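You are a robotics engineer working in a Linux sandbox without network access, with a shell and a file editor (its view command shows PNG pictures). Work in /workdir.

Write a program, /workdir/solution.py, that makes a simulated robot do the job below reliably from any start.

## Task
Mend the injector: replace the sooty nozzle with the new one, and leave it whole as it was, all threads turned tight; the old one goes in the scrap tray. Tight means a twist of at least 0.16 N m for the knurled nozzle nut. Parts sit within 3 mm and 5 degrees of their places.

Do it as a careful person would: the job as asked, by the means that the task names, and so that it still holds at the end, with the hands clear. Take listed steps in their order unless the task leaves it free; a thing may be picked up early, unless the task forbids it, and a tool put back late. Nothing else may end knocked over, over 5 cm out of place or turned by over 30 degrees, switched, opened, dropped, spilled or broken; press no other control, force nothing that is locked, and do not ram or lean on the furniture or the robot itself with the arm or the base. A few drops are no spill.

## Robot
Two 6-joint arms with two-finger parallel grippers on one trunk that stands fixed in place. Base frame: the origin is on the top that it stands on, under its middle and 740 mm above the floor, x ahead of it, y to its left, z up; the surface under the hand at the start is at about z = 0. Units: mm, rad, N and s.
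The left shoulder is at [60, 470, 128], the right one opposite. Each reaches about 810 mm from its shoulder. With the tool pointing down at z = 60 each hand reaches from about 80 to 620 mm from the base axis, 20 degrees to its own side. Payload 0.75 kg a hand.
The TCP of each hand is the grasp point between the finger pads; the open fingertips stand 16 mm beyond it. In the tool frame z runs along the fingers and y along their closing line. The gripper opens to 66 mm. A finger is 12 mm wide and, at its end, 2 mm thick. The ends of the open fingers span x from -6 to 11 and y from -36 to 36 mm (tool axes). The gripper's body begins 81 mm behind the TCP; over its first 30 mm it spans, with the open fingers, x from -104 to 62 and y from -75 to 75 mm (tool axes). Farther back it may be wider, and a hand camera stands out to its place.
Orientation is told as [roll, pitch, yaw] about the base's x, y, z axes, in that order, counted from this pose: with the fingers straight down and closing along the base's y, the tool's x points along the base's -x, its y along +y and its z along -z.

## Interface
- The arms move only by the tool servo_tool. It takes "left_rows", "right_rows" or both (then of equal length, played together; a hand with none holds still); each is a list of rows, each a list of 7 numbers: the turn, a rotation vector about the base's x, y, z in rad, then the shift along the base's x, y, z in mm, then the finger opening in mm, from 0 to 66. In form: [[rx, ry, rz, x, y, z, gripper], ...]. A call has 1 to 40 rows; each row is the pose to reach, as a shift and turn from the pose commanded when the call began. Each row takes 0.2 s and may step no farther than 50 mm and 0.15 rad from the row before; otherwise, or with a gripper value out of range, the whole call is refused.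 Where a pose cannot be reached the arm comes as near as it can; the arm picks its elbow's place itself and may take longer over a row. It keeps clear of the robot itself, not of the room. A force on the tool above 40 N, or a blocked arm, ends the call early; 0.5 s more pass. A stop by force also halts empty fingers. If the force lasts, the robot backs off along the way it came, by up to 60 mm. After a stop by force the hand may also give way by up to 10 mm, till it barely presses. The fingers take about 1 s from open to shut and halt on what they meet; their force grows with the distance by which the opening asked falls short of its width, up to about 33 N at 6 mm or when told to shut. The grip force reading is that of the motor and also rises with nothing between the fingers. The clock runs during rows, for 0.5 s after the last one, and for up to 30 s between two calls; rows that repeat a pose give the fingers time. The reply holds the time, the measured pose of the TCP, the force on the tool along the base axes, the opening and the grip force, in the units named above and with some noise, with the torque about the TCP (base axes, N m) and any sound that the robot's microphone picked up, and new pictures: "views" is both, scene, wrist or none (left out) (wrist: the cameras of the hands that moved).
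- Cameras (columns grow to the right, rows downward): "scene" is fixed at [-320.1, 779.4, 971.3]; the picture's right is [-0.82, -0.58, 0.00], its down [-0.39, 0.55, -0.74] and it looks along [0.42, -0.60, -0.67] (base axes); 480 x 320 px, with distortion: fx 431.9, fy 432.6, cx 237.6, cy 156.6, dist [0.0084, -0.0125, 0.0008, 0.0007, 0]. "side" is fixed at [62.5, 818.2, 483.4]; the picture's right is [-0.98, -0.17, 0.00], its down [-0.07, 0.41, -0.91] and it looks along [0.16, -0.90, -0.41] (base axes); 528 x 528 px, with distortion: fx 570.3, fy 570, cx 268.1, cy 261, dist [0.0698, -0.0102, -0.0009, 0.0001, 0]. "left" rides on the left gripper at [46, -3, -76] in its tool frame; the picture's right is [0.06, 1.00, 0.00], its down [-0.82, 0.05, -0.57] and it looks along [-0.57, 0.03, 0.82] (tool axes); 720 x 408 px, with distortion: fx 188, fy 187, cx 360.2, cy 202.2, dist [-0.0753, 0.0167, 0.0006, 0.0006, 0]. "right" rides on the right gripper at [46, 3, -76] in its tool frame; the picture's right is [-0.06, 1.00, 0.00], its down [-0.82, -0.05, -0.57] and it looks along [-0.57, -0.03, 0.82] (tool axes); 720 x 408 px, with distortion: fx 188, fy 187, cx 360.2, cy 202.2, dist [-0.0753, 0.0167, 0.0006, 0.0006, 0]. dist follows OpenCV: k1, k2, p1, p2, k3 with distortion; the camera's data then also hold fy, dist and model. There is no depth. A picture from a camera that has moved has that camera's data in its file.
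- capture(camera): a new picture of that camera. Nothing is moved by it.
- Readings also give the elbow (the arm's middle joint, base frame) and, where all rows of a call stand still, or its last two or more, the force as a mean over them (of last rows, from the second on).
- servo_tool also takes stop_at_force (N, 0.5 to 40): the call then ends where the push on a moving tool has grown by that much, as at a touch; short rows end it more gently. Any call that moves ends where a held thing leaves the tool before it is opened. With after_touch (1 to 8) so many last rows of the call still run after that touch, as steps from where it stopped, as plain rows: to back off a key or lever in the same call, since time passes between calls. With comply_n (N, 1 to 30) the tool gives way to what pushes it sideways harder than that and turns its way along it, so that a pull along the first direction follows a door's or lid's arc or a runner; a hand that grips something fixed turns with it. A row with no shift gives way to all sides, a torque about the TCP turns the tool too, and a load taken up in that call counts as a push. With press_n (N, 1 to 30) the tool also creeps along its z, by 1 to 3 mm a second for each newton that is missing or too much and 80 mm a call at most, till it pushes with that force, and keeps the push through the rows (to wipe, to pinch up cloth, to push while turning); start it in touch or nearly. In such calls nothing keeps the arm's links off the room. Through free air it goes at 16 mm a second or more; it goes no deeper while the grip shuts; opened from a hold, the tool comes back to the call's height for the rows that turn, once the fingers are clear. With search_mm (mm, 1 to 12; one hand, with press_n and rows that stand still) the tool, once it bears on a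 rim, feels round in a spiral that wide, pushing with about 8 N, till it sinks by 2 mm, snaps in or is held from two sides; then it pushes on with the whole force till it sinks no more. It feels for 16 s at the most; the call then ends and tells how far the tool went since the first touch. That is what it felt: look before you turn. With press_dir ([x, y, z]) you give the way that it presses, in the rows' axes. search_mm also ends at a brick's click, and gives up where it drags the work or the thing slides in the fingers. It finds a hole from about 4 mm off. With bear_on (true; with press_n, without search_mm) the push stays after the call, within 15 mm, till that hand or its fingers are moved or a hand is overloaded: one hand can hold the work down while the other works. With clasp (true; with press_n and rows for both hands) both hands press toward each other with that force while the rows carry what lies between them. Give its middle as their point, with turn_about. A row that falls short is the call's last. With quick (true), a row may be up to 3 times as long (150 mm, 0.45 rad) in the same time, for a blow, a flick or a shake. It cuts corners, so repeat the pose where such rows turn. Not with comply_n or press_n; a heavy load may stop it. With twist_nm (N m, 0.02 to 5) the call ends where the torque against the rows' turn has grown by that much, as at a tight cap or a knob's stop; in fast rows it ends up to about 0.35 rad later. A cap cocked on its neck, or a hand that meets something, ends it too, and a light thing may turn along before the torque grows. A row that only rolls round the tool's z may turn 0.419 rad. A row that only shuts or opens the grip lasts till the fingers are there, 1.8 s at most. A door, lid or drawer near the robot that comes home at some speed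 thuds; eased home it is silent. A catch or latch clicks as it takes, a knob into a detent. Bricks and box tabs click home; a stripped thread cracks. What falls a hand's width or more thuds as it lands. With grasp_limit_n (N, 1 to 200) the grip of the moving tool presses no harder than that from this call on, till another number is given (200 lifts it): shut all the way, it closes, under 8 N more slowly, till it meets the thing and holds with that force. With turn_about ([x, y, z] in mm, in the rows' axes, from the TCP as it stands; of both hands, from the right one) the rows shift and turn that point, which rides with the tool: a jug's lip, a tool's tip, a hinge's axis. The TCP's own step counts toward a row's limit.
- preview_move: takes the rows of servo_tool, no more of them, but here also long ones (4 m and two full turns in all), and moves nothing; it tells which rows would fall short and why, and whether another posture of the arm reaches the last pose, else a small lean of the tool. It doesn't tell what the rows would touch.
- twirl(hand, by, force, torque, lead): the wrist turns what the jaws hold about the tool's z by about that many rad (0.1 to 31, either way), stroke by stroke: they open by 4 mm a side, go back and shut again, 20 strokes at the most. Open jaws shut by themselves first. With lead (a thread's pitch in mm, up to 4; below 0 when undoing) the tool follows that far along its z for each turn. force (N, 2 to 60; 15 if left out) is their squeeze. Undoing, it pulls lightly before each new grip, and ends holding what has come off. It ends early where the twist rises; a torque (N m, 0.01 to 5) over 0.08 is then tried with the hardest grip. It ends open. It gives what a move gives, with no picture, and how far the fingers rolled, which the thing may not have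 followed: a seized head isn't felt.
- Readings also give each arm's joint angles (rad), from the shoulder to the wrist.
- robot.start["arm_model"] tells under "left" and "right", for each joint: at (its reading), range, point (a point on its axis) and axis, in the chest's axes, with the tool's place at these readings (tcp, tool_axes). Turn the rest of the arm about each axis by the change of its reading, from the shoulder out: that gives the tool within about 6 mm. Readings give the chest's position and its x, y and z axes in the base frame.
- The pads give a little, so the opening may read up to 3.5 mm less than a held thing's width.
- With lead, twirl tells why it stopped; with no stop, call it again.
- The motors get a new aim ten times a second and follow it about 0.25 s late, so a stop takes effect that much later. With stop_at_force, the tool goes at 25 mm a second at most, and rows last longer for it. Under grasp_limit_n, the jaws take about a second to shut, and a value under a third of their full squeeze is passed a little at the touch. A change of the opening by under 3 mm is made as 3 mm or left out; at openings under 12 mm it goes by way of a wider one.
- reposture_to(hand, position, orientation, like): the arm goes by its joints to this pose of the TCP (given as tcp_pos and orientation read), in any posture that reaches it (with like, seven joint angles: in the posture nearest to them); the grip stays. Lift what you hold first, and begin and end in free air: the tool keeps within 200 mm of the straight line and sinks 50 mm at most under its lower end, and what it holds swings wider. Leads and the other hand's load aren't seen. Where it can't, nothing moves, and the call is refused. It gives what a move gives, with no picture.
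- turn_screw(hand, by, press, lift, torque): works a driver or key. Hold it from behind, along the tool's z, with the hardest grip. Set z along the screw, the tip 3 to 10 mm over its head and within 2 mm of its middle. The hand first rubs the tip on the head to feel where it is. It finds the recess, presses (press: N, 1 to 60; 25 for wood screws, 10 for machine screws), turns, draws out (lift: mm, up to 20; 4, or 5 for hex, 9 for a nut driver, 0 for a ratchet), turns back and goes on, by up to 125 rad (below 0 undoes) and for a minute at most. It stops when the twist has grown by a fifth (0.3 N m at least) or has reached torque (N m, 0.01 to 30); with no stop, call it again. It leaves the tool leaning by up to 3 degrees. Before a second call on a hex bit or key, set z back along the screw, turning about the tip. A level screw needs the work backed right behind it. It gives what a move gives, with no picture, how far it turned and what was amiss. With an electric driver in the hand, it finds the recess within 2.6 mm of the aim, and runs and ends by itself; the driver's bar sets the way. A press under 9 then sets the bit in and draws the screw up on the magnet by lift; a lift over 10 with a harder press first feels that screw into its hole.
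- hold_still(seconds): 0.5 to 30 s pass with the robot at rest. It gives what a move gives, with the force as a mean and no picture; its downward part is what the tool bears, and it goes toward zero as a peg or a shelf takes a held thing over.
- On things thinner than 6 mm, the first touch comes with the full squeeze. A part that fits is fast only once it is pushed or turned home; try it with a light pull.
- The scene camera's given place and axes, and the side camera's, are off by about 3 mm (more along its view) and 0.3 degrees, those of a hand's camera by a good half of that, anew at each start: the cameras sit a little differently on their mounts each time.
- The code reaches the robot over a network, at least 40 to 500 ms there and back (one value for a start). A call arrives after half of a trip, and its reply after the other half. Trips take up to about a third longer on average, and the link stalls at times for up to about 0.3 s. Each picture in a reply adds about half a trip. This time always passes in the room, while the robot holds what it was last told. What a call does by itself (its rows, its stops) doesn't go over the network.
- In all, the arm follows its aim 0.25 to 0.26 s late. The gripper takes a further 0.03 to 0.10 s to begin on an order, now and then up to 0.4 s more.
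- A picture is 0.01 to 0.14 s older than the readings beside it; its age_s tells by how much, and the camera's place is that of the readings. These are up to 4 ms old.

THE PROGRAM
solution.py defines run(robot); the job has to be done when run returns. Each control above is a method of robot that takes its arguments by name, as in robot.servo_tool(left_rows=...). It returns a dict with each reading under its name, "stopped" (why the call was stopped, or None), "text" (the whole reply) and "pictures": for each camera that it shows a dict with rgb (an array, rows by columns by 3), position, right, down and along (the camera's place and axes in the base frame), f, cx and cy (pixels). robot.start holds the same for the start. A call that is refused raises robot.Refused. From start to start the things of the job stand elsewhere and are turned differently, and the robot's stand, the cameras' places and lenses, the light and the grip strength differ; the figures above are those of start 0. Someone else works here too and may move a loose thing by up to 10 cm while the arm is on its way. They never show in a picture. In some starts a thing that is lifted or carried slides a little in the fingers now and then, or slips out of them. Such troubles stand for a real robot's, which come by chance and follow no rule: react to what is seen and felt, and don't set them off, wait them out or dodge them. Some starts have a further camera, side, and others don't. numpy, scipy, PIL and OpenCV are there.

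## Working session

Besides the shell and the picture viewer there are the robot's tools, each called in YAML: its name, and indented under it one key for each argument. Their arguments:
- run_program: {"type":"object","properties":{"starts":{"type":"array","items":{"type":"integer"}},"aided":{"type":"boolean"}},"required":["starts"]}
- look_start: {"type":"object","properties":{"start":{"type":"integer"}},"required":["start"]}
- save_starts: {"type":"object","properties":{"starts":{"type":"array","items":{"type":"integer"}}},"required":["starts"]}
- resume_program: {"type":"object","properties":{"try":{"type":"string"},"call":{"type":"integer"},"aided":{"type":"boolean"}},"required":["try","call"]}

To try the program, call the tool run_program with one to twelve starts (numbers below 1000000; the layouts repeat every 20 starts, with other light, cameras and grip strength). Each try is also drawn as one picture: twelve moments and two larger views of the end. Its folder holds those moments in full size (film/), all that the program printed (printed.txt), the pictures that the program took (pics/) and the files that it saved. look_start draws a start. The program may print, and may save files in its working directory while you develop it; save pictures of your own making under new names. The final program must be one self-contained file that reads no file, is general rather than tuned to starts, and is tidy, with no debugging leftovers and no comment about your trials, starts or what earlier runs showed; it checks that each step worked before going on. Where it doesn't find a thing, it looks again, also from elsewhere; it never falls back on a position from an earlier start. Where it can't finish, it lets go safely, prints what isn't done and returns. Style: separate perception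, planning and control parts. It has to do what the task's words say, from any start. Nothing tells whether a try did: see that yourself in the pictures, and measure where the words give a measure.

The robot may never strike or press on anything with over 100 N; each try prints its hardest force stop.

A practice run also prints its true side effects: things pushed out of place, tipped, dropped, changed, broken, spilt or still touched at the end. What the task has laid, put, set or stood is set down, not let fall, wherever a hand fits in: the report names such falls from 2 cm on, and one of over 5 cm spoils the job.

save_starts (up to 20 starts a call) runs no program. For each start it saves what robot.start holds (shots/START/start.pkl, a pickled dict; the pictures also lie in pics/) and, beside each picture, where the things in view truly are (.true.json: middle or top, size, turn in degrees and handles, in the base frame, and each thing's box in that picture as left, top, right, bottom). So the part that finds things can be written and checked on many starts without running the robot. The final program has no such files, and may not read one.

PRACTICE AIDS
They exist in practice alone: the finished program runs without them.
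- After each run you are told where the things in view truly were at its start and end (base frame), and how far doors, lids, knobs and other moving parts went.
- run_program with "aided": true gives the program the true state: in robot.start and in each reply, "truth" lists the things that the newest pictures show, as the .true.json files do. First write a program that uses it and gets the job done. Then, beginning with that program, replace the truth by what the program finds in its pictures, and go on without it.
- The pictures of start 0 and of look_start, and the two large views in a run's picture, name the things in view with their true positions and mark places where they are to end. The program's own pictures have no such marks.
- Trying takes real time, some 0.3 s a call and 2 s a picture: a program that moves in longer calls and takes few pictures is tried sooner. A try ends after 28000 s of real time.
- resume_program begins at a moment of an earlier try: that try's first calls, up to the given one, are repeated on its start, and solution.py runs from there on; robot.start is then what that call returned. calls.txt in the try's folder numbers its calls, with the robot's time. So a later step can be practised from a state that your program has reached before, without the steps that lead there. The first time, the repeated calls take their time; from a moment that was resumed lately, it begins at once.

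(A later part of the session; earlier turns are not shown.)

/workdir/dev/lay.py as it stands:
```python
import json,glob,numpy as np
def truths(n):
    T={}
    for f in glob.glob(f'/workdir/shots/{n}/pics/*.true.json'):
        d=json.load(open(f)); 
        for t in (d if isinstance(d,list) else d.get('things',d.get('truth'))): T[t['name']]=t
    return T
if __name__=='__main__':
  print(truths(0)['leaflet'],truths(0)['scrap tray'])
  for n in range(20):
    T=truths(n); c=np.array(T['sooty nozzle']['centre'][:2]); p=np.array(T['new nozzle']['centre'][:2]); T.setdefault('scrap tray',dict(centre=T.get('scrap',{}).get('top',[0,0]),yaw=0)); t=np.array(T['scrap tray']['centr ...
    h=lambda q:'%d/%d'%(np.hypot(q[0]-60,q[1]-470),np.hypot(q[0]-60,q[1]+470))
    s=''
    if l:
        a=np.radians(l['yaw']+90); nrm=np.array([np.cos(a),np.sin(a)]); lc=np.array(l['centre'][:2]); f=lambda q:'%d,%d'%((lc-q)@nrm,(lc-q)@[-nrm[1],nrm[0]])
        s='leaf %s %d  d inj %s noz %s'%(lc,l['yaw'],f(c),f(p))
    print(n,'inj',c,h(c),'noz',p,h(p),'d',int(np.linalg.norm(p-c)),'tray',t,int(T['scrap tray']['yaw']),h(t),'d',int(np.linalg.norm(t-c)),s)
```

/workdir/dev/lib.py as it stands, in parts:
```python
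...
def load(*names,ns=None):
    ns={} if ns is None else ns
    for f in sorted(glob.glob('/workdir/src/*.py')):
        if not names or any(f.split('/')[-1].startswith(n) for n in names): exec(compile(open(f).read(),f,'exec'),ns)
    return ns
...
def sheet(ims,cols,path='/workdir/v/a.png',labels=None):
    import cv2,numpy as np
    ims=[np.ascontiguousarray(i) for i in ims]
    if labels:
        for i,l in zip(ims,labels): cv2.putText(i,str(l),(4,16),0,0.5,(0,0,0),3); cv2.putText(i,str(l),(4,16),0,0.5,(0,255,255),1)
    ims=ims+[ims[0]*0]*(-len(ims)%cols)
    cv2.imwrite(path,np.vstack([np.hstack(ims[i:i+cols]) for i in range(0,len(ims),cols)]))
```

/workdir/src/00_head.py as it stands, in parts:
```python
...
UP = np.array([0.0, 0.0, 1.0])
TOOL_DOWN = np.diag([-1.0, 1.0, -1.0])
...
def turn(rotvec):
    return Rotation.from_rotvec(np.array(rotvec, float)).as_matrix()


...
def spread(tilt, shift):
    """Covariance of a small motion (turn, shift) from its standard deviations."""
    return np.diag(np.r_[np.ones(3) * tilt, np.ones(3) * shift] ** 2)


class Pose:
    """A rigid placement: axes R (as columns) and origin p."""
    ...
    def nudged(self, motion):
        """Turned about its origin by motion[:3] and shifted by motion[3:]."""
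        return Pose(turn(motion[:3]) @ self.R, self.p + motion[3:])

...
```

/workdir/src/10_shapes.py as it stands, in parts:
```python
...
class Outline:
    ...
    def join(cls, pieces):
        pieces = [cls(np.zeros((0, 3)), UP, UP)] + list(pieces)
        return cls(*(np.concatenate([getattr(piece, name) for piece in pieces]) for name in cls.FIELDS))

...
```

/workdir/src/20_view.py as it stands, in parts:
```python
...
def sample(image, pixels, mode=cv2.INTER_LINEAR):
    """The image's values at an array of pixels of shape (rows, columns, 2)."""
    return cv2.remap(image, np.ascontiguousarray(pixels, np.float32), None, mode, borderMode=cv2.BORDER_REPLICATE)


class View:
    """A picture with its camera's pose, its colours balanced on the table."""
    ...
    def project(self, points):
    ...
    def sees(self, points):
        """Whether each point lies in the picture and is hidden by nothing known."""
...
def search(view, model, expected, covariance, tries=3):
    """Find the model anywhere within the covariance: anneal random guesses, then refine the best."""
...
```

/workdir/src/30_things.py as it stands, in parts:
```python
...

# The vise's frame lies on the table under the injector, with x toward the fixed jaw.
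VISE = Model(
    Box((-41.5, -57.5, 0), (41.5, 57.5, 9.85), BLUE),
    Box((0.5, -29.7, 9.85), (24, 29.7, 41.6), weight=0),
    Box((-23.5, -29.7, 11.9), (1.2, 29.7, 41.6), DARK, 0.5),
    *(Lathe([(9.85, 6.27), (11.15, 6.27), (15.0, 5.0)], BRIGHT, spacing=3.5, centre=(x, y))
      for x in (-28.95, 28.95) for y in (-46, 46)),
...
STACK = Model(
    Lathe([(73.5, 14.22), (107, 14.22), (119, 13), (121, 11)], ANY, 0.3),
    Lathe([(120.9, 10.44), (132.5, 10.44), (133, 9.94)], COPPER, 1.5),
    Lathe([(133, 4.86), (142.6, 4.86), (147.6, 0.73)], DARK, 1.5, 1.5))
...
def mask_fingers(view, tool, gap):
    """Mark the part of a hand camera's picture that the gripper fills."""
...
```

run_program:
  starts: [22,24,25,28,29,31,32,35,36,37,38,39]
  aided: true

```text
start 22: the program ran to its end; ended at 22 s after 14 calls; force stops 0; side effects: none; picture: runs/016_start22/film.png
truly, at the start (base frame, mm): new nozzle middle [318.0, -87.0, 27.0], turned 16.0 degrees; copper sealing sleeve middle [175.0, -50.0, 127.0], turned -90.0 degrees; knurled nozzle nut middle [175.0, -50.0, 97.0], turned -90.0 degrees; sooty nozzle middle [175.0, -50.0, 121.0], turned -90.0 degrees; scrap top [202.0, 125.0, 4.0], turned -51.0 degrees; scrap tray middle [202.0, 125.0, 13.0], turned -51.0 degrees; leaflet middle [484.0, -45.0, 133.0], turned -94.0 degrees
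truly, at the end (base frame, mm): new nozzle middle [318.0, -87.0, 27.0], turned 16.0 degrees; copper sealing sleeve middle [175.0, -50.0, 127.0], turned -90.0 degrees; knurled nozzle nut middle [175.0, -50.0, 97.0], turned -90.0 degrees; sooty nozzle middle [175.0, -50.0, 121.0], turned -90.0 degrees; scrap top [202.0, 125.0, 4.0], turned -51.0 degrees; scrap tray middle [202.0, 125.0, 13.0], turned -51.0 degrees; drive gear middle [270.0, 514.0, 29.0], turned -90.0 degrees; leaflet middle [484.0, -45.0, 133.0], turned -94.0 degrees; pump vane middle [190.0, 493.0, 16.0], turned -90.0 degrees; pump vane middle [190.0, 531.0, 16.0], turned -90.0 degrees; pump rotor middle [270.0, 586.0, 26.0], turned -90.0 degrees; shaft rack middle [270.0, 550.0, 13.0], turned -90.0 degrees; vane rack middle [190.0, 550.0, 6.0], turned -90.0 degrees; brass thumb nut middle [120.0, 520.0, 8.0], turned -90.0 degrees
  fix high sup 0.86 n 254 moved [-8.16 -1.91  3.32] [ 2.55  4.14 -3.01]
  fix low sup 0.79 n 253 moved [0.14 1.44 1.33] [ 0.02  0.07 -0.18]
  fix lean-18 sup 0.87 n 279 moved [ 0.36 -0.08  0.72] [0.26 0.02 0.02]
  fix lean18 sup 0.75 n 128 moved [-0.09  0.1  -0.72] [0.07 0.08 0.  ]
  fix lean34 sup 0.00 n 0 moved [0. 0. 0.] [0. 0. 0.]
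24.3 0.0 ['scene', 'right', 'left', 'side']

start 24: the program ran to its end; ended at 22 s after 14 calls; force stops 0; side effects: none; picture: runs/016_start24/film.png
truly, at the start (base frame, mm): new nozzle middle [138.0, -192.0, 27.0], turned -163.0 degrees; copper sealing sleeve middle [225.0, -50.0, 127.0], turned -90.0 degrees; knurled nozzle nut middle [225.0, -50.0, 97.0], turned -90.0 degrees; sooty nozzle middle [225.0, -50.0, 121.0], turned -90.0 degrees; scrap top [137.0, 132.0, 4.0], turned -125.0 degrees; leaflet middle [433.0, -92.0, 133.0], turned -80.0 degrees; scrap tray middle [137.0, 132.0, 13.0], turned -125.0 degrees
truly, at the end (base frame, mm): new nozzle middle [138.0, -192.0, 27.0], turned -163.0 degrees; copper sealing sleeve middle [225.0, -50.0, 127.0], turned -90.0 degrees; knurled nozzle nut middle [225.0, -50.0, 97.0], turned -90.0 degrees; sooty nozzle middle [225.0, -50.0, 121.0], turned -90.0 degrees; scrap top [137.0, 132.0, 4.0], turned -125.0 degrees; leaflet middle [433.0, -92.0, 133.0], turned -80.0 degrees; scrap tray middle [137.0, 132.0, 13.0], turned -125.0 degrees; drive gear middle [320.0, 514.0, 29.0], turned -90.0 degrees; pump vane middle [240.0, 493.0, 16.0], turned -90.0 degrees; pump vane middle [240.0, 531.0, 16.0], turned -90.0 degrees; brass thumb nut middle [170.0, 520.0, 8.0], turned -90.0 degrees; pump rotor middle [320.0, 586.0, 26.0], turned -90.0 degrees; shaft rack middle [320.0, 550.0, 13.0], turned -90.0 degrees; vane rack middle [240.0, 550.0, 6.0], turned -90.0 degrees
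  fix high sup 0.85 n 251 moved [-2.84  3.33 -0.73] [1.76 0.4  0.91]
  fix low sup 0.80 n 253 moved [-0.09  0.23  0.65] [-0.03  0.04  0.05]
  fix lean-18 sup 0.88 n 277 moved [-0.06  0.46  0.63] [ 0.26 -0.04  0.07]
  fix lean18 sup 0.73 n 118 moved [-0.94 -0.64 -0.29] [-0.03 -0.09 -0.01]
  fix lean34 sup 0.00 n 0 moved [0. 0. 0.] [0. 0. 0.]
22.9 0.0 ['scene', 'right', 'left', 'side']

start 25: the program ran to its end; ended at 20 s after 14 calls; force stops 0; side effects: none; picture: runs/016_start25/film.png
truly, at the start (base frame, mm): new nozzle middle [127.0, -104.0, 27.0], turned 177.0 degrees; copper sealing sleeve middle [225.0, -100.0, 127.0], turned -90.0 degrees; knurled nozzle nut middle [225.0, -100.0, 97.0], turned -90.0 degrees; sooty nozzle middle [225.0, -100.0, 121.0], turned -90.0 degrees; scrap top [157.0, 115.0, 4.0], turned -74.0 degrees; drive gear middle [320.0, 464.0, 29.0], turned -90.0 degrees; pump rotor middle [320.0, 536.0, 26.0], turned -90.0 degrees; shaft rack middle [320.0, 500.0, 13.0], turned -90.0 degrees; vane rack middle [240.0, 500.0, 6.0], turned -90.0 degrees; leaflet middle [515.0, -82.0, 133.0], turned -79.0 degrees; leaflet middle [528.0, 700.0, 133.0], turned -90.0 degrees; brass thumb nut middle [170.0, 470.0, 8.0], turned -90.0 degrees; feed pump block middle [250.0, 700.0, 41.0], turned -90.0 degrees
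truly, at the end (base frame, mm): new nozzle middle [127.0, -104.0, 27.0], turned 177.0 degrees; copper sealing sleeve middle [225.0, -100.0, 127.0], turned -90.0 degrees; knurled nozzle nut middle [225.0, -100.0, 97.0], turned -90.0 degrees; sooty nozzle middle [225.0, -100.0, 121.0], turned -90.0 degrees; scrap top [157.0, 115.0, 4.0], turned -74.0 degrees; scrap tray middle [157.0, 115.0, 13.0], turned -74.0 degrees; drive gear middle [320.0, 464.0, 29.0], turned -90.0 degrees; leaflet middle [515.0, -82.0, 133.0], turned -79.0 degrees; pump vane middle [240.0, 443.0, 16.0], turned -90.0 degrees; pump rotor middle [320.0, 536.0, 26.0], turned -90.0 degrees; brass thumb nut middle [170.0, 470.0, 8.0], turned -90.0 degrees; vane rack middle [240.0, 500.0, 6.0], turned -90.0 degrees; shaft rack middle [320.0, 500.0, 13.0], turned -90.0 degrees; feed pump block middle [250.0, 700.0, 41.0], turned -90.0 degrees
  fix high sup 0.86 n 252 moved [-2.55  6.88 -2.25] [ 1.25 -1.69 -2.27]
  fix low sup 0.77 n 251 moved [ 0.37 -0.17  0.42] [-0.09 -0.08 -0.03]
  fix lean-18 sup 0.86 n 275 moved [-0.09  0.31  0.25] [ 0.02 -0.16 -0.03]
  fix lean18 sup 0.74 n 120 moved [-0.87 -0.61 -0.54] [ 0.15 -0.07  0.06]
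  fix lean34 sup 0.00 n 0 moved [0. 0. 0.] [0. 0. 0.]
26.1 0.0 ['scene', 'right', 'left', 'side']

start 28: the program ran to its end; ended at 22 s after 14 calls; force stops 0; side effects: none; picture: runs/016_start28/film.png
truly, at the start (base frame, mm): new nozzle middle [105.0, -75.0, 27.0], turned -167.0 degrees; copper sealing sleeve middle [175.0, 50.0, 127.0], turned -90.0 degrees; knurled nozzle nut middle [175.0, 50.0, 97.0], turned -90.0 degrees; sooty nozzle middle [175.0, 50.0, 121.0], turned -90.0 degrees; scrap top [41.0, 152.0, 4.0], turned -104.0 degrees; leaflet middle [434.0, 13.0, 133.0], turned -103.0 degrees; scrap tray middle [41.0, 152.0, 13.0], turned -104.0 degrees; drive gear middle [270.0, 614.0, 29.0], turned -90.0 degrees; pump vane middle [190.0, 593.0, 16.0], turned -90.0 degrees
truly, at the end (base frame, mm): new nozzle middle [105.0, -75.0, 27.0], turned -167.0 degrees; copper sealing sleeve middle [175.0, 50.0, 127.0], turned -90.0 degrees; knurled nozzle nut middle [175.0, 50.0, 97.0], turned -90.0 degrees; sooty nozzle middle [175.0, 50.0, 121.0], turned -90.0 degrees; scrap top [41.0, 152.0, 4.0], turned -104.0 degrees; scrap tray middle [41.0, 152.0, 13.0], turned -104.0 degrees; leaflet middle [434.0, 13.0, 133.0], turned -103.0 degrees
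  fix high sup 0.84 n 251 moved [ 2.25 -1.94 -1.74] [-0.23 -1.58 -1.89]
  fix low sup 0.81 n 251 moved [-0.62 -0.3   0.71] [-0.02 -0.01 -0.04]
  fix lean-18 sup 0.87 n 276 moved [-0.03 -0.06  0.65] [-0.02 -0.16 -0.1 ]
  fix lean18 sup 0.77 n 107 moved [-1.06 -0.06  0.03] [ 0.05 -0.2  -0.04]
  fix lean34 sup 0.00 n 0 moved [0. 0. 0.] [0. 0. 0.]
26.0 0.0 ['scene', 'right', 'left', 'side']

start 29: the program crashed; ended at 3 s after 1 calls; force stops 0; side effects: none; picture: runs/016_start29/film.png
truly, at the start (base frame, mm): new nozzle middle [366.0, 3.0, 27.0], turned 44.0 degrees; copper sealing sleeve middle [275.0, 0.0, 127.0], turned -90.0 degrees; knurled nozzle nut middle [275.0, 0.0, 97.0], turned -90.0 degrees; sooty nozzle middle [275.0, 0.0, 121.0], turned -90.0 degrees; scrap top [298.0, 221.0, 4.0], turned -62.0 degrees; scrap tray middle [298.0, 221.0, 13.0], turned -62.0 degrees; leaflet middle [506.0, -38.0, 133.0], turned -91.0 degrees
truly, at the end (base frame, mm): new nozzle middle [366.0, 3.0, 27.0], turned 44.0 degrees; copper sealing sleeve middle [275.0, 0.0, 127.0], turned -90.0 degrees; knurled nozzle nut middle [275.0, 0.0, 97.0], turned -90.0 degrees; sooty nozzle middle [275.0, 0.0, 121.0], turned -90.0 degrees; scrap top [298.0, 221.0, 4.0], turned -62.0 degrees; leaflet middle [506.0, -38.0, 133.0], turned -91.0 degrees; pump vane middle [290.0, 543.0, 16.0], turned -90.0 degrees; drive gear middle [370.0, 564.0, 29.0], turned -90.0 degrees; brass thumb nut middle [220.0, 570.0, 8.0], turned -90.0 degrees; pump vane middle [290.0, 581.0, 16.0], turned -90.0 degrees; scrap tray middle [298.0, 221.0, 13.0], turned -62.0 degrees; vane rack middle [290.0, 600.0, 6.0], turned -90.0 degrees; shaft rack middle [370.0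, 600.0, 13.0], turned -90.0 degrees; pump rotor middle [370.0, 636.0, 26.0], turned -90.0 degrees
Traceback (most recent call last):
  File "solution.py", line 877, in run
    try: go(robot)
         ~~^^^^^^^
  File "solution.py", line 886, in go
    A.move(Pose(TOOL_DOWN,c+[0,0,270])); fix(A,M,vise,'high')
    ~~~~~~^^^^^^^^^^^^^^^^^^^^^^^^^^^^^
  File "solution.py", line 764, in move
    raise Trouble(f"the {self.hand} hand cannot reach {np.round(target.p)}")
<run_path>.Trouble: the right hand cannot reach [275.   0. 270.]

start 31: the program ran to its end; ended at 25 s after 14 calls; force stops 0; side effects: none; picture: runs/016_start31/film.png
truly, at the start (base frame, mm): new nozzle middle [176.0, -174.0, 27.0], turned 115.0 degrees; copper sealing sleeve middle [225.0, -50.0, 127.0], turned -90.0 degrees; knurled nozzle nut middle [225.0, -50.0, 97.0], turned -90.0 degrees; sooty nozzle middle [225.0, -50.0, 121.0], turned -90.0 degrees; scrap top [253.0, 110.0, 4.0], turned -115.0 degrees; drive gear middle [320.0, 514.0, 29.0], turned -90.0 degrees; pump rotor middle [320.0, 586.0, 26.0], turned -90.0 degrees; leaflet middle [524.0, -161.0, 133.0], turned -81.0 degrees; shaft rack middle [320.0, 550.0, 13.0], turned -90.0 degrees; pump vane middle [240.0, 493.0, 16.0], turned -90.0 degrees; pump vane middle [240.0, 531.0, 16.0], turned -90.0 degrees; vane rack middle [240.0, 550.0, 6.0], turned -90.0 degrees; brass thumb nut middle [170.0, 520.0, 8.0], turned -90.0 degrees; leaflet middle [529.0, 750.0, 133.0], turned -90.0 degrees; scrap tray middle [253.0, 110.0, 13.0], turned -115.0 degrees; feed pump block middle [250.0, 750.0, 41.0], turned -90.0 degrees
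truly, at the end (base frame, mm): new nozzle middle [176.0, -174.0, 27.0], turned 115.0 degrees; copper sealing sleeve middle [225.0, -50.0, 127.0], turned -90.0 degrees; knurled nozzle nut middle [225.0, -50.0, 97.0], turned -90.0 degrees; sooty nozzle middle [225.0, -50.0, 121.0], turned -90.0 degrees; scrap top [253.0, 110.0, 4.0], turned -115.0 degrees; scrap tray middle [253.0, 110.0, 13.0], turned -115.0 degrees; drive gear middle [320.0, 514.0, 29.0], turned -90.0 degrees; pump vane middle [240.0, 493.0, 16.0], turned -90.0 degrees; leaflet middle [524.0, -161.0, 133.0], turned -81.0 degrees; pump vane middle [240.0, 531.0, 16.0], turned -90.0 degrees; brass thumb nut middle [170.0, 520.0, 8.0], turned -90.0 degrees; vane rack middle [240.0, 550.0, 6.0], turned -90.0 degrees; shaft rack middle [320.0, 550.0, 13.0], turned -90.0 degrees; pump rotor middle [320.0, 586.0, 26.0], turned -90.0 degrees
  fix high sup 0.84 n 252 moved [ 4.84  3.35 -3.99] [-2.38 -5.1   1.89]
  fix low sup 0.79 n 255 moved [0.6  0.72 1.05] [ 0.01 -0.06  0.1 ]
  fix lean-18 sup 0.88 n 278 moved [0.2  0.06 0.35] [ 0.02 -0.14  0.05]
  fix lean18 sup 0.72 n 128 moved [-0.06 -0.67 -0.1 ] [-0.01 -0.18 -0.13]
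  fix lean34 sup 0.00 n 0 moved [0. 0. 0.] [0. 0. 0.]
23.5 0.0 ['scene', 'right', 'left', 'side']

start 32: the program ran to its end; ended at 21 s after 14 calls; force stops 0; side effects: none; picture: runs/016_start32/film.png
truly, at the start (base frame, mm): new nozzle middle [275.0, -280.0, 27.0], turned -144.0 degrees; copper sealing sleeve middle [225.0, -50.0, 127.0], turned -90.0 degrees; knurled nozzle nut middle [225.0, -50.0, 97.0], turned -90.0 degrees; sooty nozzle middle [225.0, -50.0, 121.0], turned -90.0 degrees; scrap top [155.0, 80.0, 4.0], turned -66.0 degrees; leaflet middle [448.0, -138.0, 133.0], turned -102.0 degrees; scrap tray middle [155.0, 80.0, 13.0], turned -66.0 degrees
truly, at the end (base frame, mm): new nozzle middle [275.0, -280.0, 27.0], turned -144.0 degrees; copper sealing sleeve middle [225.0, -50.0, 127.0], turned -90.0 degrees; knurled nozzle nut middle [225.0, -50.0, 97.0], turned -90.0 degrees; sooty nozzle middle [225.0, -50.0, 121.0], turned -90.0 degrees; scrap top [155.0, 80.0, 4.0], turned -66.0 degrees; scrap tray middle [155.0, 80.0, 13.0], turned -66.0 degrees; leaflet middle [448.0, -138.0, 133.0], turned -102.0 degrees; drive gear middle [320.0, 514.0, 29.0], turned -90.0 degrees; pump vane middle [240.0, 493.0, 16.0], turned -90.0 degrees; pump vane middle [240.0, 531.0, 16.0], turned -90.0 degrees; brass thumb nut middle [170.0, 520.0, 8.0], turned -90.0 degrees; vane rack middle [240.0, 550.0, 6.0], turned -90.0 degrees; shaft rack middle [320.0, 550.0, 13.0], turned -90.0 degrees; pump rotor middle [320.0, 586.0, 26.0], turned -90.0 degrees
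  fix high sup 0.83 n 253 moved [-8.45  4.55  1.67] [3.66 2.76 0.54]
  fix low sup 0.82 n 251 moved [-0.11  0.06  0.42] [-0.07  0.07 -0.  ]
  fix lean-18 sup 0.86 n 276 moved [0.08 0.72 1.1 ] [0.42 0.01 0.13]
  fix lean18 sup 0.70 n 119 moved [-1.09 -0.53 -0.14] [-0.1  -0.14 -0.02]
  fix lean34 sup 0.00 n 0 moved [0. 0. 0.] [0. 0. 0.]
25.5 0.0 ['scene', 'right', 'left', 'side']

start 35: the program crashed; ended at 3 s after 1 calls; force stops 0; side effects: none; picture: runs/016_start35/film.png
truly, at the start (base frame, mm): new nozzle middle [353.0, 42.0, 27.0], turned 177.0 degrees; copper sealing sleeve middle [275.0, 0.0, 127.0], turned -90.0 degrees; knurled nozzle nut middle [275.0, 0.0, 97.0], turned -90.0 degrees; sooty nozzle middle [275.0, 0.0, 121.0], turned -90.0 degrees; scrap top [244.0, 166.0, 4.0], turned -121.0 degrees; scrap tray middle [244.0, 166.0, 13.0], turned -121.0 degrees; leaflet middle [540.0, -92.0, 133.0], turned -74.0 degrees
truly, at the end (base frame, mm): new nozzle middle [353.0, 42.0, 27.0], turned 177.0 degrees; copper sealing sleeve middle [275.0, 0.0, 127.0], turned -90.0 degrees; knurled nozzle nut middle [275.0, 0.0, 97.0], turned -90.0 degrees; sooty nozzle middle [275.0, 0.0, 121.0], turned -90.0 degrees; scrap top [244.0, 166.0, 4.0], turned -121.0 degrees; leaflet middle [540.0, -92.0, 133.0], turned -74.0 degrees; pump vane middle [290.0, 543.0, 16.0], turned -90.0 degrees; drive gear middle [370.0, 564.0, 29.0], turned -90.0 degrees; brass thumb nut middle [220.0, 570.0, 8.0], turned -90.0 degrees; pump vane middle [290.0, 581.0, 16.0], turned -90.0 degrees; scrap tray middle [244.0, 166.0, 13.0], turned -121.0 degrees; vane rack middle [290.0, 600.0, 6.0], turned -90.0 degrees; shaft rack middle [370.0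, 600.0, 13.0], turned -90.0 degrees; pump rotor middle [370.0, 636.0, 26.0], turned -90.0 degrees
Traceback (most recent call last):
  File "solution.py", line 877, in run
    try: go(robot)
         ~~^^^^^^^
  File "solution.py", line 886, in go
    A.move(Pose(TOOL_DOWN,c+[0,0,270])); fix(A,M,vise,'high')
    ~~~~~~^^^^^^^^^^^^^^^^^^^^^^^^^^^^^
  File "solution.py", line 764, in move
    raise Trouble(f"the {self.hand} hand cannot reach {np.round(target.p)}")
<run_path>.Trouble: the right hand cannot reach [275.   0. 270.]

start 36: the program ran to its end; ended at 21 s after 14 calls; force stops 0; side effects: none; picture: runs/016_start36/film.png
truly, at the start (base frame, mm): new nozzle middle [359.0, -47.0, 27.0], turned -107.0 degrees; copper sealing sleeve middle [275.0, -50.0, 127.0], turned -90.0 degrees; knurled nozzle nut middle [275.0, -50.0, 97.0], turned -90.0 degrees; sooty nozzle middle [275.0, -50.0, 121.0], turned -90.0 degrees; scrap top [172.0, 56.0, 4.0], turned -59.0 degrees; scrap tray middle [172.0, 56.0, 13.0], turned -59.0 degrees; leaflet middle [530.0, 52.0, 133.0], turned -95.0 degrees
truly, at the end (base frame, mm): new nozzle middle [359.0, -47.0, 27.0], turned -107.0 degrees; copper sealing sleeve middle [275.0, -50.0, 127.0], turned -90.0 degrees; knurled nozzle nut middle [275.0, -50.0, 97.0], turned -90.0 degrees; sooty nozzle middle [275.0, -50.0, 121.0], turned -90.0 degrees; scrap top [172.0, 56.0, 4.0], turned -59.0 degrees; scrap tray middle [172.0, 56.0, 13.0], turned -59.0 degrees; leaflet middle [530.0, 52.0, 133.0], turned -95.0 degrees; pump vane middle [290.0, 493.0, 16.0], turned -90.0 degrees; drive gear middle [370.0, 514.0, 29.0], turned -90.0 degrees; pump vane middle [290.0, 531.0, 16.0], turned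 -90.0 degrees; brass thumb nut middle [220.0, 520.0, 8.0], turned -90.0 degrees; vane rack middle [290.0, 550.0, 6.0], turned -90.0 degrees; shaft rack middle [370.0, 550.0, 13.0], turned -90.0 degrees; pump rotor middle [370.0, 586.0, 26.0], turned -90.0 degrees
  fix high sup 0.81 n 251 moved [ 0.63  3.1  -1.35] [ 0.06 -1.75  0.53]
  fix low sup 0.80 n 249 moved [-0.15  0.23  0.41] [-0.08 -0.11  0.15]
  fix lean-18 sup 0.86 n 276 moved [-0.21  0.11  0.55] [ 0.17 -0.15  0.1 ]
  fix lean18 sup 0.66 n 116 moved [-0.84 -0.52 -0.09] [ 0.08 -0.14  0.07]
  fix lean34 sup 0.00 n 0 moved [0. 0. 0.] [0. 0. 0.]
26.0 0.0 ['scene', 'right', 'left', 'side']

start 37: the program ran to its end; ended at 24 s after 14 calls; force stops 0; side effects: none; picture: runs/016_start37/film.png
truly, at the start (base frame, mm): new nozzle middle [218.0, 105.0, 27.0], turned 82.0 degrees; copper sealing sleeve middle [275.0, 50.0, 127.0], turned -90.0 degrees; knurled nozzle nut middle [275.0, 50.0, 97.0], turned -90.0 degrees; sooty nozzle middle [275.0, 50.0, 121.0], turned -90.0 degrees; scrap top [268.0, 283.0, 4.0], turned -60.0 degrees; scrap tray middle [268.0, 283.0, 13.0], turned -60.0 degrees; drive gear middle [370.0, 614.0, 29.0], turned -90.0 degrees; pump vane middle [290.0, 593.0, 16.0], turned -90.0 degrees; pump vane middle [290.0, 631.0, 16.0], turned -90.0 degrees; shaft rack middle [370.0, 650.0, 13.0], turned -90.0 degrees; brass thumb nut middle [220.0, 620.0, 8.0], turned -90.0 degrees; vane rack middle [290.0, 650.0, 6.0], turned -90.0 degrees; pump rotor middle [370.0, 686.0, 26.0], turned -90.0 degrees
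truly, at the end (base frame, mm): new nozzle middle [218.0, 105.0, 27.0], turned 82.0 degrees; copper sealing sleeve middle [275.0, 50.0, 127.0], turned -90.0 degrees; knurled nozzle nut middle [275.0, 50.0, 97.0], turned -90.0 degrees; sooty nozzle middle [275.0, 50.0, 121.0], turned -90.0 degrees; scrap top [268.0, 283.0, 4.0], turned -60.0 degrees; scrap tray middle [268.0, 283.0, 13.0], turned -60.0 degrees; leaflet middle [586.0, 7.0, 133.0], turned -105.0 degrees
  fix high sup 0.83 n 249 moved [-1.87 -2.63  1.07] [-1.8  -0.83  1.45]
  fix low sup 0.83 n 255 moved [-0.42 -0.9   0.51] [ 0.14  0.07 -0.03]
  fix lean-18 sup 0.88 n 276 moved [-0.03 -0.07  0.22] [ 0.16 -0.13  0.06]
  fix lean18 sup 0.72 n 121 moved [-0.66  0.26 -0.13] [-0.21 -0.16 -0.14]
  fix lean34 sup 0.00 n 0 moved [0. 0. 0.] [0. 0. 0.]
24.2 0.0 ['scene', 'right', 'left', 'side']

start 38: the program ran to its end; ended at 25 s after 14 calls; force stops 0; side effects: none; picture: runs/016_start38/film.png
truly, at the start (base frame, mm): new nozzle middle [118.0, -174.0, 27.0], turned 63.0 degrees; copper sealing sleeve middle [225.0, 50.0, 127.0], turned -90.0 degrees; knurled nozzle nut middle [225.0, 50.0, 97.0], turned -90.0 degrees; sooty nozzle middle [225.0, 50.0, 121.0], turned -90.0 degrees; scrap top [90.0, 183.0, 4.0], turned -60.0 degrees; leaflet middle [472.0, 98.0, 133.0], turned -106.0 degrees; scrap tray middle [90.0, 183.0, 13.0], turned -60.0 degrees
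truly, at the end (base frame, mm): new nozzle middle [118.0, -174.0, 27.0], turned 63.0 degrees; copper sealing sleeve middle [225.0, 50.0, 127.0], turned -90.0 degrees; knurled nozzle nut middle [225.0, 50.0, 97.0], turned -90.0 degrees; sooty nozzle middle [225.0, 50.0, 121.0], turned -90.0 degrees; scrap top [90.0, 183.0, 4.0], turned -60.0 degrees; leaflet middle [472.0, 98.0, 133.0], turned -106.0 degrees; scrap tray middle [90.0, 183.0, 13.0], turned -60.0 degrees
  fix high sup 0.87 n 248 moved [4.8  9.9  1.94] [1.05 2.19 2.4 ]
  fix low sup 0.79 n 253 moved [-0.75 -0.82  1.07] [-0.06  0.06  0.03]
  fix lean-18 sup 0.87 n 276 moved [0.06 1.72 0.68] [ 0.54  0.03 -0.03]
  fix lean18 sup 0.72 n 110 moved [-0.75 -0.32 -0.4 ] [-0.31 -0.05 -0.06]
  fix lean34 sup 0.00 n 0 moved [0. 0. 0.] [0. 0. 0.]
22.9 0.0 ['scene', 'right', 'left', 'side']

start 39: the program ran to its end; ended at 21 s after 14 calls; force stops 0; side effects: none; picture: runs/016_start39/film.png
truly, at the start (base frame, mm): new nozzle middle [235.0, -151.0, 27.0], turned -88.0 degrees; copper sealing sleeve middle [275.0, 50.0, 127.0], turned -90.0 degrees; knurled nozzle nut middle [275.0, 50.0, 97.0], turned -90.0 degrees; sooty nozzle middle [275.0, 50.0, 121.0], turned -90.0 degrees; scrap top [275.0, 238.0, 4.0], turned -79.0 degrees; scrap tray middle [275.0, 238.0, 13.0], turned -79.0 degrees; leaflet middle [487.0, 156.0, 133.0], turned -81.0 degrees
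truly, at the end (base frame, mm): new nozzle middle [235.0, -151.0, 27.0], turned -88.0 degrees; copper sealing sleeve middle [275.0, 50.0, 127.0], turned -90.0 degrees; knurled nozzle nut middle [275.0, 50.0, 97.0], turned -90.0 degrees; sooty nozzle middle [275.0, 50.0, 121.0], turned -90.0 degrees; scrap top [275.0, 238.0, 4.0], turned -79.0 degrees; leaflet middle [487.0, 156.0, 133.0], turned -81.0 degrees; scrap tray middle [275.0, 238.0, 13.0], turned -79.0 degrees
  fix high sup 0.87 n 254 moved [-4.58 -6.71 -0.65] [-2.21 -1.18  0.81]
  fix low sup 0.81 n 253 moved [ 0.17 -0.49  0.37] [-0.04 -0.05  0.06]
  fix lean-18 sup 0.90 n 276 moved [ 0.09 -0.98  0.34] [-0.09 -0.02  0.03]
  fix lean18 sup 0.69 n 126 moved [-0.48  0.1  -0.22] [-0.   -0.17 -0.02]
  fix lean34 sup 0.00 n 0 moved [0. 0. 0.] [0. 0. 0.]
24.1 0.0 ['scene', 'right', 'left', 'side']
```

```bash
cd /workdir && cat > dev/sv.py <<'EOF'
import sys,pickle,numpy as np,cv2; sys.path.insert(0,'/workdir/dev')
from lib import *
ns=load(); globals().update(ns)
np.set_printoptions(precision=2,suppress=True,linewidth=200)
def logof(run): return pickle.load(open(f'/workdir/runs/{run}/log.pkl','rb'))
def view(e):
    if 'cam' not in e: return View(e['pic'])
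    v=View(e['pic'],Pose(*e['cam']))
    if e['pic']['rgb'].shape[1]==720: mask_fingers(v,Pose(*e['tool']),e['gap'])
    return v
def tag(L,t): return [e for e in L if e['tag']==t][-1]
def show(v): return np.clip(v.image[::-1,::-1,::-1]*255,0,255).astype(np.uint8)
def tr(L,name):
    for e in L:
        for t in e.get('truth') or []:
            if t['name']==name: return t
RUNS=['016_start%d'%n for n in (22,24,25,28,31,32,36,37,38,39)]
if __name__=='__main__':
    ims=[]
    for r,t in ((0,'low'),(0,'lean18'),(0,'lean34'),(1,'lean-18'),(3,'lean-18'),(5,'lean18'),(6,'lean18'),(9,'low')):
        ims.append(tag(logof(RUNS[r]),t)['pic']['rgb'][::-1,::-1,::-1])
    sheet(ims,2)
EOF
python3 dev/sv.py
```

```text
(no output)
```

View /workdir/v/a.png

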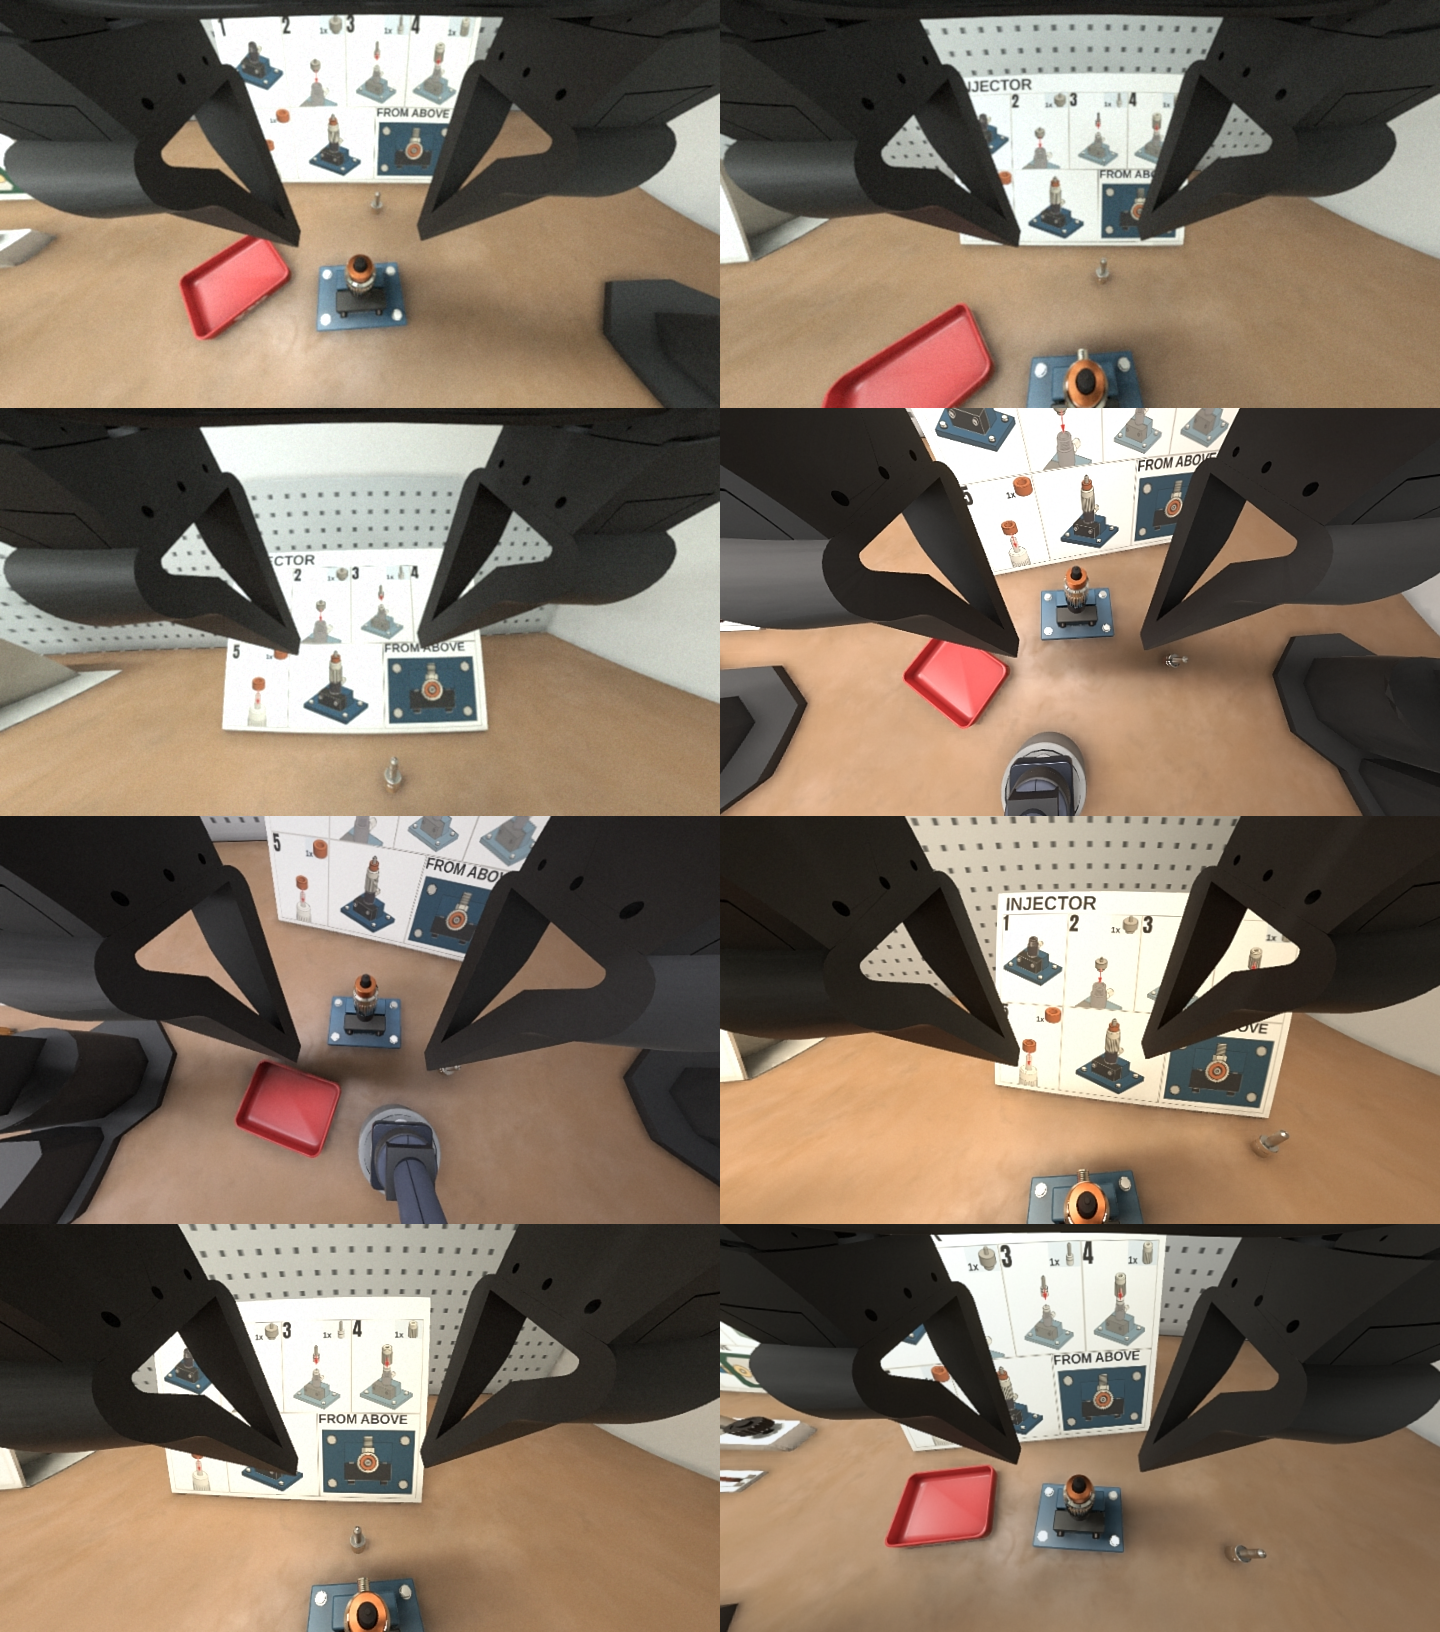

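```bash
cd /workdir && cat > src/40_survey.py <<'EOF'


# --------------------------------------------------------------------------
# Perception: finding things on the table
# --------------------------------------------------------------------------

CELL = 4.0
GRID = np.stack(np.meshgrid(np.arange(-120, 680, CELL), np.arange(-560, 560, CELL), indexing="ij"), -1)


def cells(points):
    """The grid's row and column under each point."""
    index = np.round((np.asarray(points)[..., :2] - GRID[0, 0]) / CELL).astype(int)
    return tuple(np.moveaxis(np.clip(index, 0, np.array(GRID.shape[:2]) - 1), -1, 0))


def is_wood(colours):
    red, green, blue = np.moveaxis(colours + 0.01, -1, 0)
    return (red > 1.3 * blue) & (red > 1.12 * green) & (red < 1.62 * green) & (red > 0.2) & (blue < 0.8)


def is_blue(colours):
    return colours[..., 2] > 1.15 * colours[..., 0] + 0.02


def is_red(colours):
    red, green, blue = np.moveaxis(colours + 0.01, -1, 0)
    return (red > 1.65 * green) & (blue > 0.8 * green) & (red > 0.15)


def top_down(view, height):
    """The picture laid on the grid at this height, and the cells that it sees."""
    points = np.dstack([GRID, np.full(GRID.shape[:2], height)])
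    seen = view.sees(points.reshape(-1, 3)).reshape(GRID.shape[:2])
    return sample(cv2.GaussianBlur(view.image, (0, 0), 0.8), view.project(points)), seen


def match_rectangle(inside, outside, size):
    """The best match of a rectangle with maps of what speaks for its inside and its surroundings.

    Returns its pose and the score, which is 1 for a perfect match.
    """
    best_score, best_pose = -np.inf, None
    span = np.arange(-26, 27) * CELL
    offsets = np.stack([*np.meshgrid(span, span, indexing="ij"), np.zeros((len(span),) * 2)], -1)
    for yaw in np.arange(0, np.pi, np.pi / 36):
        beyond = (np.abs(offsets @ turn(UP * yaw))[..., :2] - np.array(size) / 2).max(-1)
        core = np.clip(0.5 - beyond / CELL, 0, 1)
        border = (beyond < 16) * (1 - core)
        scores = (cv2.filter2D(np.float32(inside), -1, core / core.sum(), borderType=cv2.BORDER_CONSTANT)
                  + cv2.filter2D(np.float32(outside), -1, border / border.sum(), borderType=cv2.BORDER_CONSTANT)) / 2
        cell = np.unravel_index(scores.argmax(), scores.shape)
        if scores[cell] > best_score:
            best_score, best_pose = scores[cell], Pose(turn(UP * yaw), (*GRID[cell], 0))
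    return best_pose, best_score


def find_vise(view):
    """The best fit of the vise to a blue plate with wood round it, or None."""
    colours, seen = top_down(view, 10)
    blue, wood = is_blue(colours) & seen, is_wood(colours) & seen
    guess, score = match_rectangle(2.0 * blue - wood, wood - 0.5 * (seen & ~wood), VISE_SIZE)
    if score < 0.55:
        return None
    doubt = spread([0.04, 0.04, 0.08], [6, 6, 5])
    fit = max((search(view, VISE + STACK, guess.nudged(np.r_[UP * yaw, 0, 0, 0]), doubt, 2) for yaw in (0, np.pi)),
              key=lambda fit: fit.merit)
    return fit if fit.support > 0.35 and fit.count > 60 else None


def find_tray(views):
    """The pose of the red tray, or None."""
    red, wood = np.zeros((2, *GRID.shape[:2]), bool)
    for view in views:
        colours, seen = top_down(view, 21)
        red |= is_red(colours) & seen
        wood |= is_wood(colours) & seen
    wood &= ~red
    pose, score = match_rectangle(red - 0.7 * wood, 0.5 * wood - red, TRAY_SIZE)
    return pose if score > 0.42 else None


def find_spots(view):
    """The small patches that stand out from the surface round them, as arrays of pixels, clearest first."""
    smooth = np.sqrt(cv2.GaussianBlur(view.image, (0, 0), 0.8))
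    ground = cv2.medianBlur(np.uint8(np.clip(smooth * 200, 0, 255)), 41).astype(np.float32) / 200
    tint = np.log((smooth + 0.05) / (ground + 0.05))
    relief = np.abs(cv2.Laplacian(cv2.GaussianBlur(smooth.mean(-1), (0, 0), 1.0), -1)) / (ground.mean(-1) + 0.05)
    strength = cv2.GaussianBlur(2 * np.abs(tint[..., 2] - tint[..., 0]) + 0.5 * np.abs(tint.mean(-1)) + 4 * relief, (0, 0), 1.2)
    surface = (is_wood(ground ** 2) | is_red(ground ** 2)) & (view.free > 0)
    level = np.median(strength[surface]) if surface.any() else 0
    marked = np.uint8((strength > 0.06 + 1.6 * level) & (view.free > 0))
    count, labels = cv2.connectedComponents(cv2.morphologyEx(marked, cv2.MORPH_CLOSE, np.ones((3, 3), np.uint8)))
    spots = []
    for label in range(1, count):
        rows, columns = np.nonzero(labels == label)
        if len(rows) >= 12 and surface[rows, columns].mean() > 0.6:
            spots.append((float((strength[rows, columns] - level).sum()), np.c_[columns, rows]))
    return [pixels for _, pixels in sorted(spots, key=lambda spot: -spot[0])], strength, level
EOF
python3 - <<'EOF'
p='/workdir/src/30_things.py'; s=open(p).read()
s=s.replace("# The vise's frame lies","VISE_SIZE = (83.0, 115.0)\nTRAY_SIZE = (130.0, 100.0)\n\n# The vise's frame lies")
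open(p,'w').write(s)
EOF
cat > dev/t1.py <<'EOF'
exec(open('/workdir/dev/sv.py').read().split("if __name__")[0])
import time,json
from lay import truths
for n in range(20):
    s=pickle.load(open(f'/workdir/shots/{n}/start.pkl','rb')); T=truths(n); c=np.array(T['sooty nozzle']['centre']); out=[]
    for k,p in s['pictures'].items():
        t=time.time(); v=View(p)
        if k in('left','right'):
            tool=Pose(Rotation.from_euler('xyz',s[k+'_orientation']).as_matrix()@TOOL_DOWN,s[k+'_tcp_pos']); mask_fingers(v,tool,66)
        f=find_vise(v)
        out.append(k[:3]+(' -' if f is None else ' %d,%d %d° s%.2f m%d'%(*(f.pose.p-c)[:2],np.degrees(np.arctan2(f.pose.R[1,0],f.pose.R[0,0])),f.support,f.merit)))
    print(n,' | '.join(out),'%.1fs'%(time.time()-t))
EOF
python3 dev/t1.py
```

```text
0 sce 6,-1 0° s0.81 m195 | rig - | lef 9,-14 0° s0.86 m195 | sid 4,0 0° s0.86 m201 0.6s
1 sce 7,-4 0° s0.87 m206 | rig - | lef 7,3 3° s0.80 m182 | sid -1,0 0° s0.88 m202 0.6s
2 sce -8,-9 0° s0.83 m191 | rig - | lef 20,-26 1° s0.85 m178 | sid 0,1 0° s0.84 m198 0.6s
3 sce -4,3 0° s0.84 m195 | rig 214,-138 106° s0.37 m79 | lef 17,16 -1° s0.86 m195 | sid 0,3 0° s0.78 m186 0.5s
4 sce -5,1 0° s0.84 m199 | rig - | lef - | sid 4,1 0° s0.75 m184 0.6s
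5 sce -1,1 0° s0.86 m203 | rig - | lef 2,14 0° s0.91 m51 | sid -3,3 0° s0.73 m173 0.5s
6 sce -1,-6 0° s0.84 m207 | rig - | lef -9,-7 -1° s0.82 m165 | sid 1,3 0° s0.85 m205 0.6s
7 sce 4,3 0° s0.88 m207 | rig - | lef -33,11 -3° s0.87 m68 | sid - 0.2s
8 sce 0,-1 0° s0.82 m191 | rig 20,-33 178° s0.80 m47 | lef - | sid 1,0 0° s0.80 m186 0.5s
9 sce 1,3 0° s0.83 m186 | rig - | lef - | sid 0,1 0° s0.85 m206 0.6s
10 sce 15,-5 0° s0.88 m199 | rig - | lef - | sid -10,10 -24° s0.55 m136 0.5s
11 sce 4,5 0° s0.86 m201 | rig - | lef - | sid -2,5 0° s0.84 m205 0.5s
12 sce 0,0 0° s0.84 m205 | rig - | lef -24,64 178° s0.55 m39 | sid 1,0 0° s0.63 m151 0.6s
13 sce - | rig - | lef 0,3 2° s0.86 m198 | sid -4,4 0° s0.90 m215 0.6s
14 sce -3,0 0° s0.91 m203 | rig - | lef 4,-3 179° s0.85 m77 | sid 3,0 0° s0.82 m191 0.6s
15 sce 7,0 0° s0.86 m211 | rig - | lef -11,0 0° s0.85 m192 | sid -2,2 0° s0.77 m183 0.6s
16 sce -12,0 0° s0.89 m204 | rig - | lef - | sid - 0.2s
17 sce -1,3 0° s0.89 m217 | rig 11,-1 0° s0.88 m108 | lef -16,4 -1° s0.88 m192 | sid 2,0 0° s0.87 m207 0.6s
18 sce -1,2 0° s0.86 m197 | rig -6,1 0° s0.96 m58 | lef 5,-8 -2° s0.85 m194 | sid - 0.6s
19 sce 0,-7 0° s0.88 m214 | rig -4,-21 0° s0.87 m106 | lef -9,16 0° s0.90 m200 | sid -2,7 0° s0.85 m213 0.6s
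```

```bash
cd /workdir && cat > dev/t2.py <<'EOF'
exec(open('/workdir/dev/sv.py').read().split("if __name__")[0])
import time
ims=[];charts=[]
for r in RUNS:
    L=logof(r); V=[view(tag(L,t)) for t in ('low','lean-18','lean18','lean34')]; vise=Pose(*tag(L,'low')['vise'])
    for v in V: v.blockers=[(VISE+STACK,vise)]
    t=time.time(); p=find_tray(V); T=tr(L,'scrap tray'); n=np.array(tr(L,'new nozzle')['centre'])
    print(r,'tray',None if p is None else ((p.p-T['centre'])[:2],int((np.degrees(np.arctan2(p.R[1,0],p.R[0,0]))-T['yaw']+90)%180-90)),'%.1f'%(time.time()-t),end=' ')
    for k,v in enumerate(V):
        spots,st,lv=find_spots(v); u=v.project(n)
        d=[np.linalg.norm(s.mean(0)-u) for s in spots]; i=int(np.argmin(d)) if d else 0
        print('| %d/%d'%(i,len(spots)) if d and d[i]<8 else '| -%s/%d'%('MISS' if v.sees(n[None])[0] else '',len(spots)),'%.3f'%lv,end=' ')
        im=show(v)[::-1,::-1].copy()
        for s in spots: im[s[:,1],s[:,0],1]=255
        cv2.circle(im,tuple(np.int32(np.clip(u,-999,999))),18,(255,0,255),1)
        if (RUNS.index(r),k) in ((0,0),(0,2),(1,1),(3,0),(5,2),(9,0)): ims.append(im[::-1,::-1])
    print()
    wood=np.zeros(GRID.shape[:2]);oth=wood.copy()
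    for v in V:
        c,s=top_down(v,0); w=is_wood(c); wood+=w&s; oth+=s&~w
    charts.append(np.uint8(np.dstack([(oth>0)*255,(wood>0)*200,(oth>0)*255]))[::-1,::-1])
sheet(ims,2); sheet(charts,5,'/workdir/v/b.png')
EOF
python3 dev/t2.py
```

```text
016_start22 tray (array([ 2., -1.]), 1) 0.5 | 2/7 0.024 | -MISS/6 0.024 | 4/6 0.024 | 1/3 0.023 
016_start24 tray (array([-1.,  0.]), 0) 0.5 | 1/8 0.018 | 1/5 0.021 | -/4 0.016 | -/0 0.020 
016_start25 tray (array([-1.,  1.]), -1) 0.5 | 2/8 0.020 | 2/10 0.021 | -/2 0.017 | -/2 0.019 
016_start28 tray (array([-1.,  0.]), -1) 0.5 | 3/7 0.021 | 1/3 0.023 | -/3 0.017 | -/4 0.020 
016_start31 tray (array([-1., -2.]), 0) 0.5 | 2/6 0.021 | -/6 0.021 | -/5 0.020 | -/1 0.020 
016_start32 tray (array([1., 0.]), 1) 0.5 | 4/7 0.020 | -/6 0.023 | 2/4 0.018 | -/1 0.021 
016_start36 tray (array([0., 0.]), -1) 0.5 | 3/8 0.021 | -MISS/5 0.022 | 2/3 0.019 | -/2 0.022 
016_start37 tray (array([0., 1.]), 0) 0.5 | -MISS/6 0.018 | -MISS/7 0.018 | -/5 0.018 | -/2 0.018 
016_start38 tray (array([2., 1.]), 0) 0.5 | -/5 0.023 | 3/6 0.025 | -/3 0.020 | -/3 0.023 
016_start39 tray (array([ 1., -2.]), -1) 0.5 | 3/6 0.018 | 4/11 0.019 | -/4 0.019 | -/1 0.020 
```

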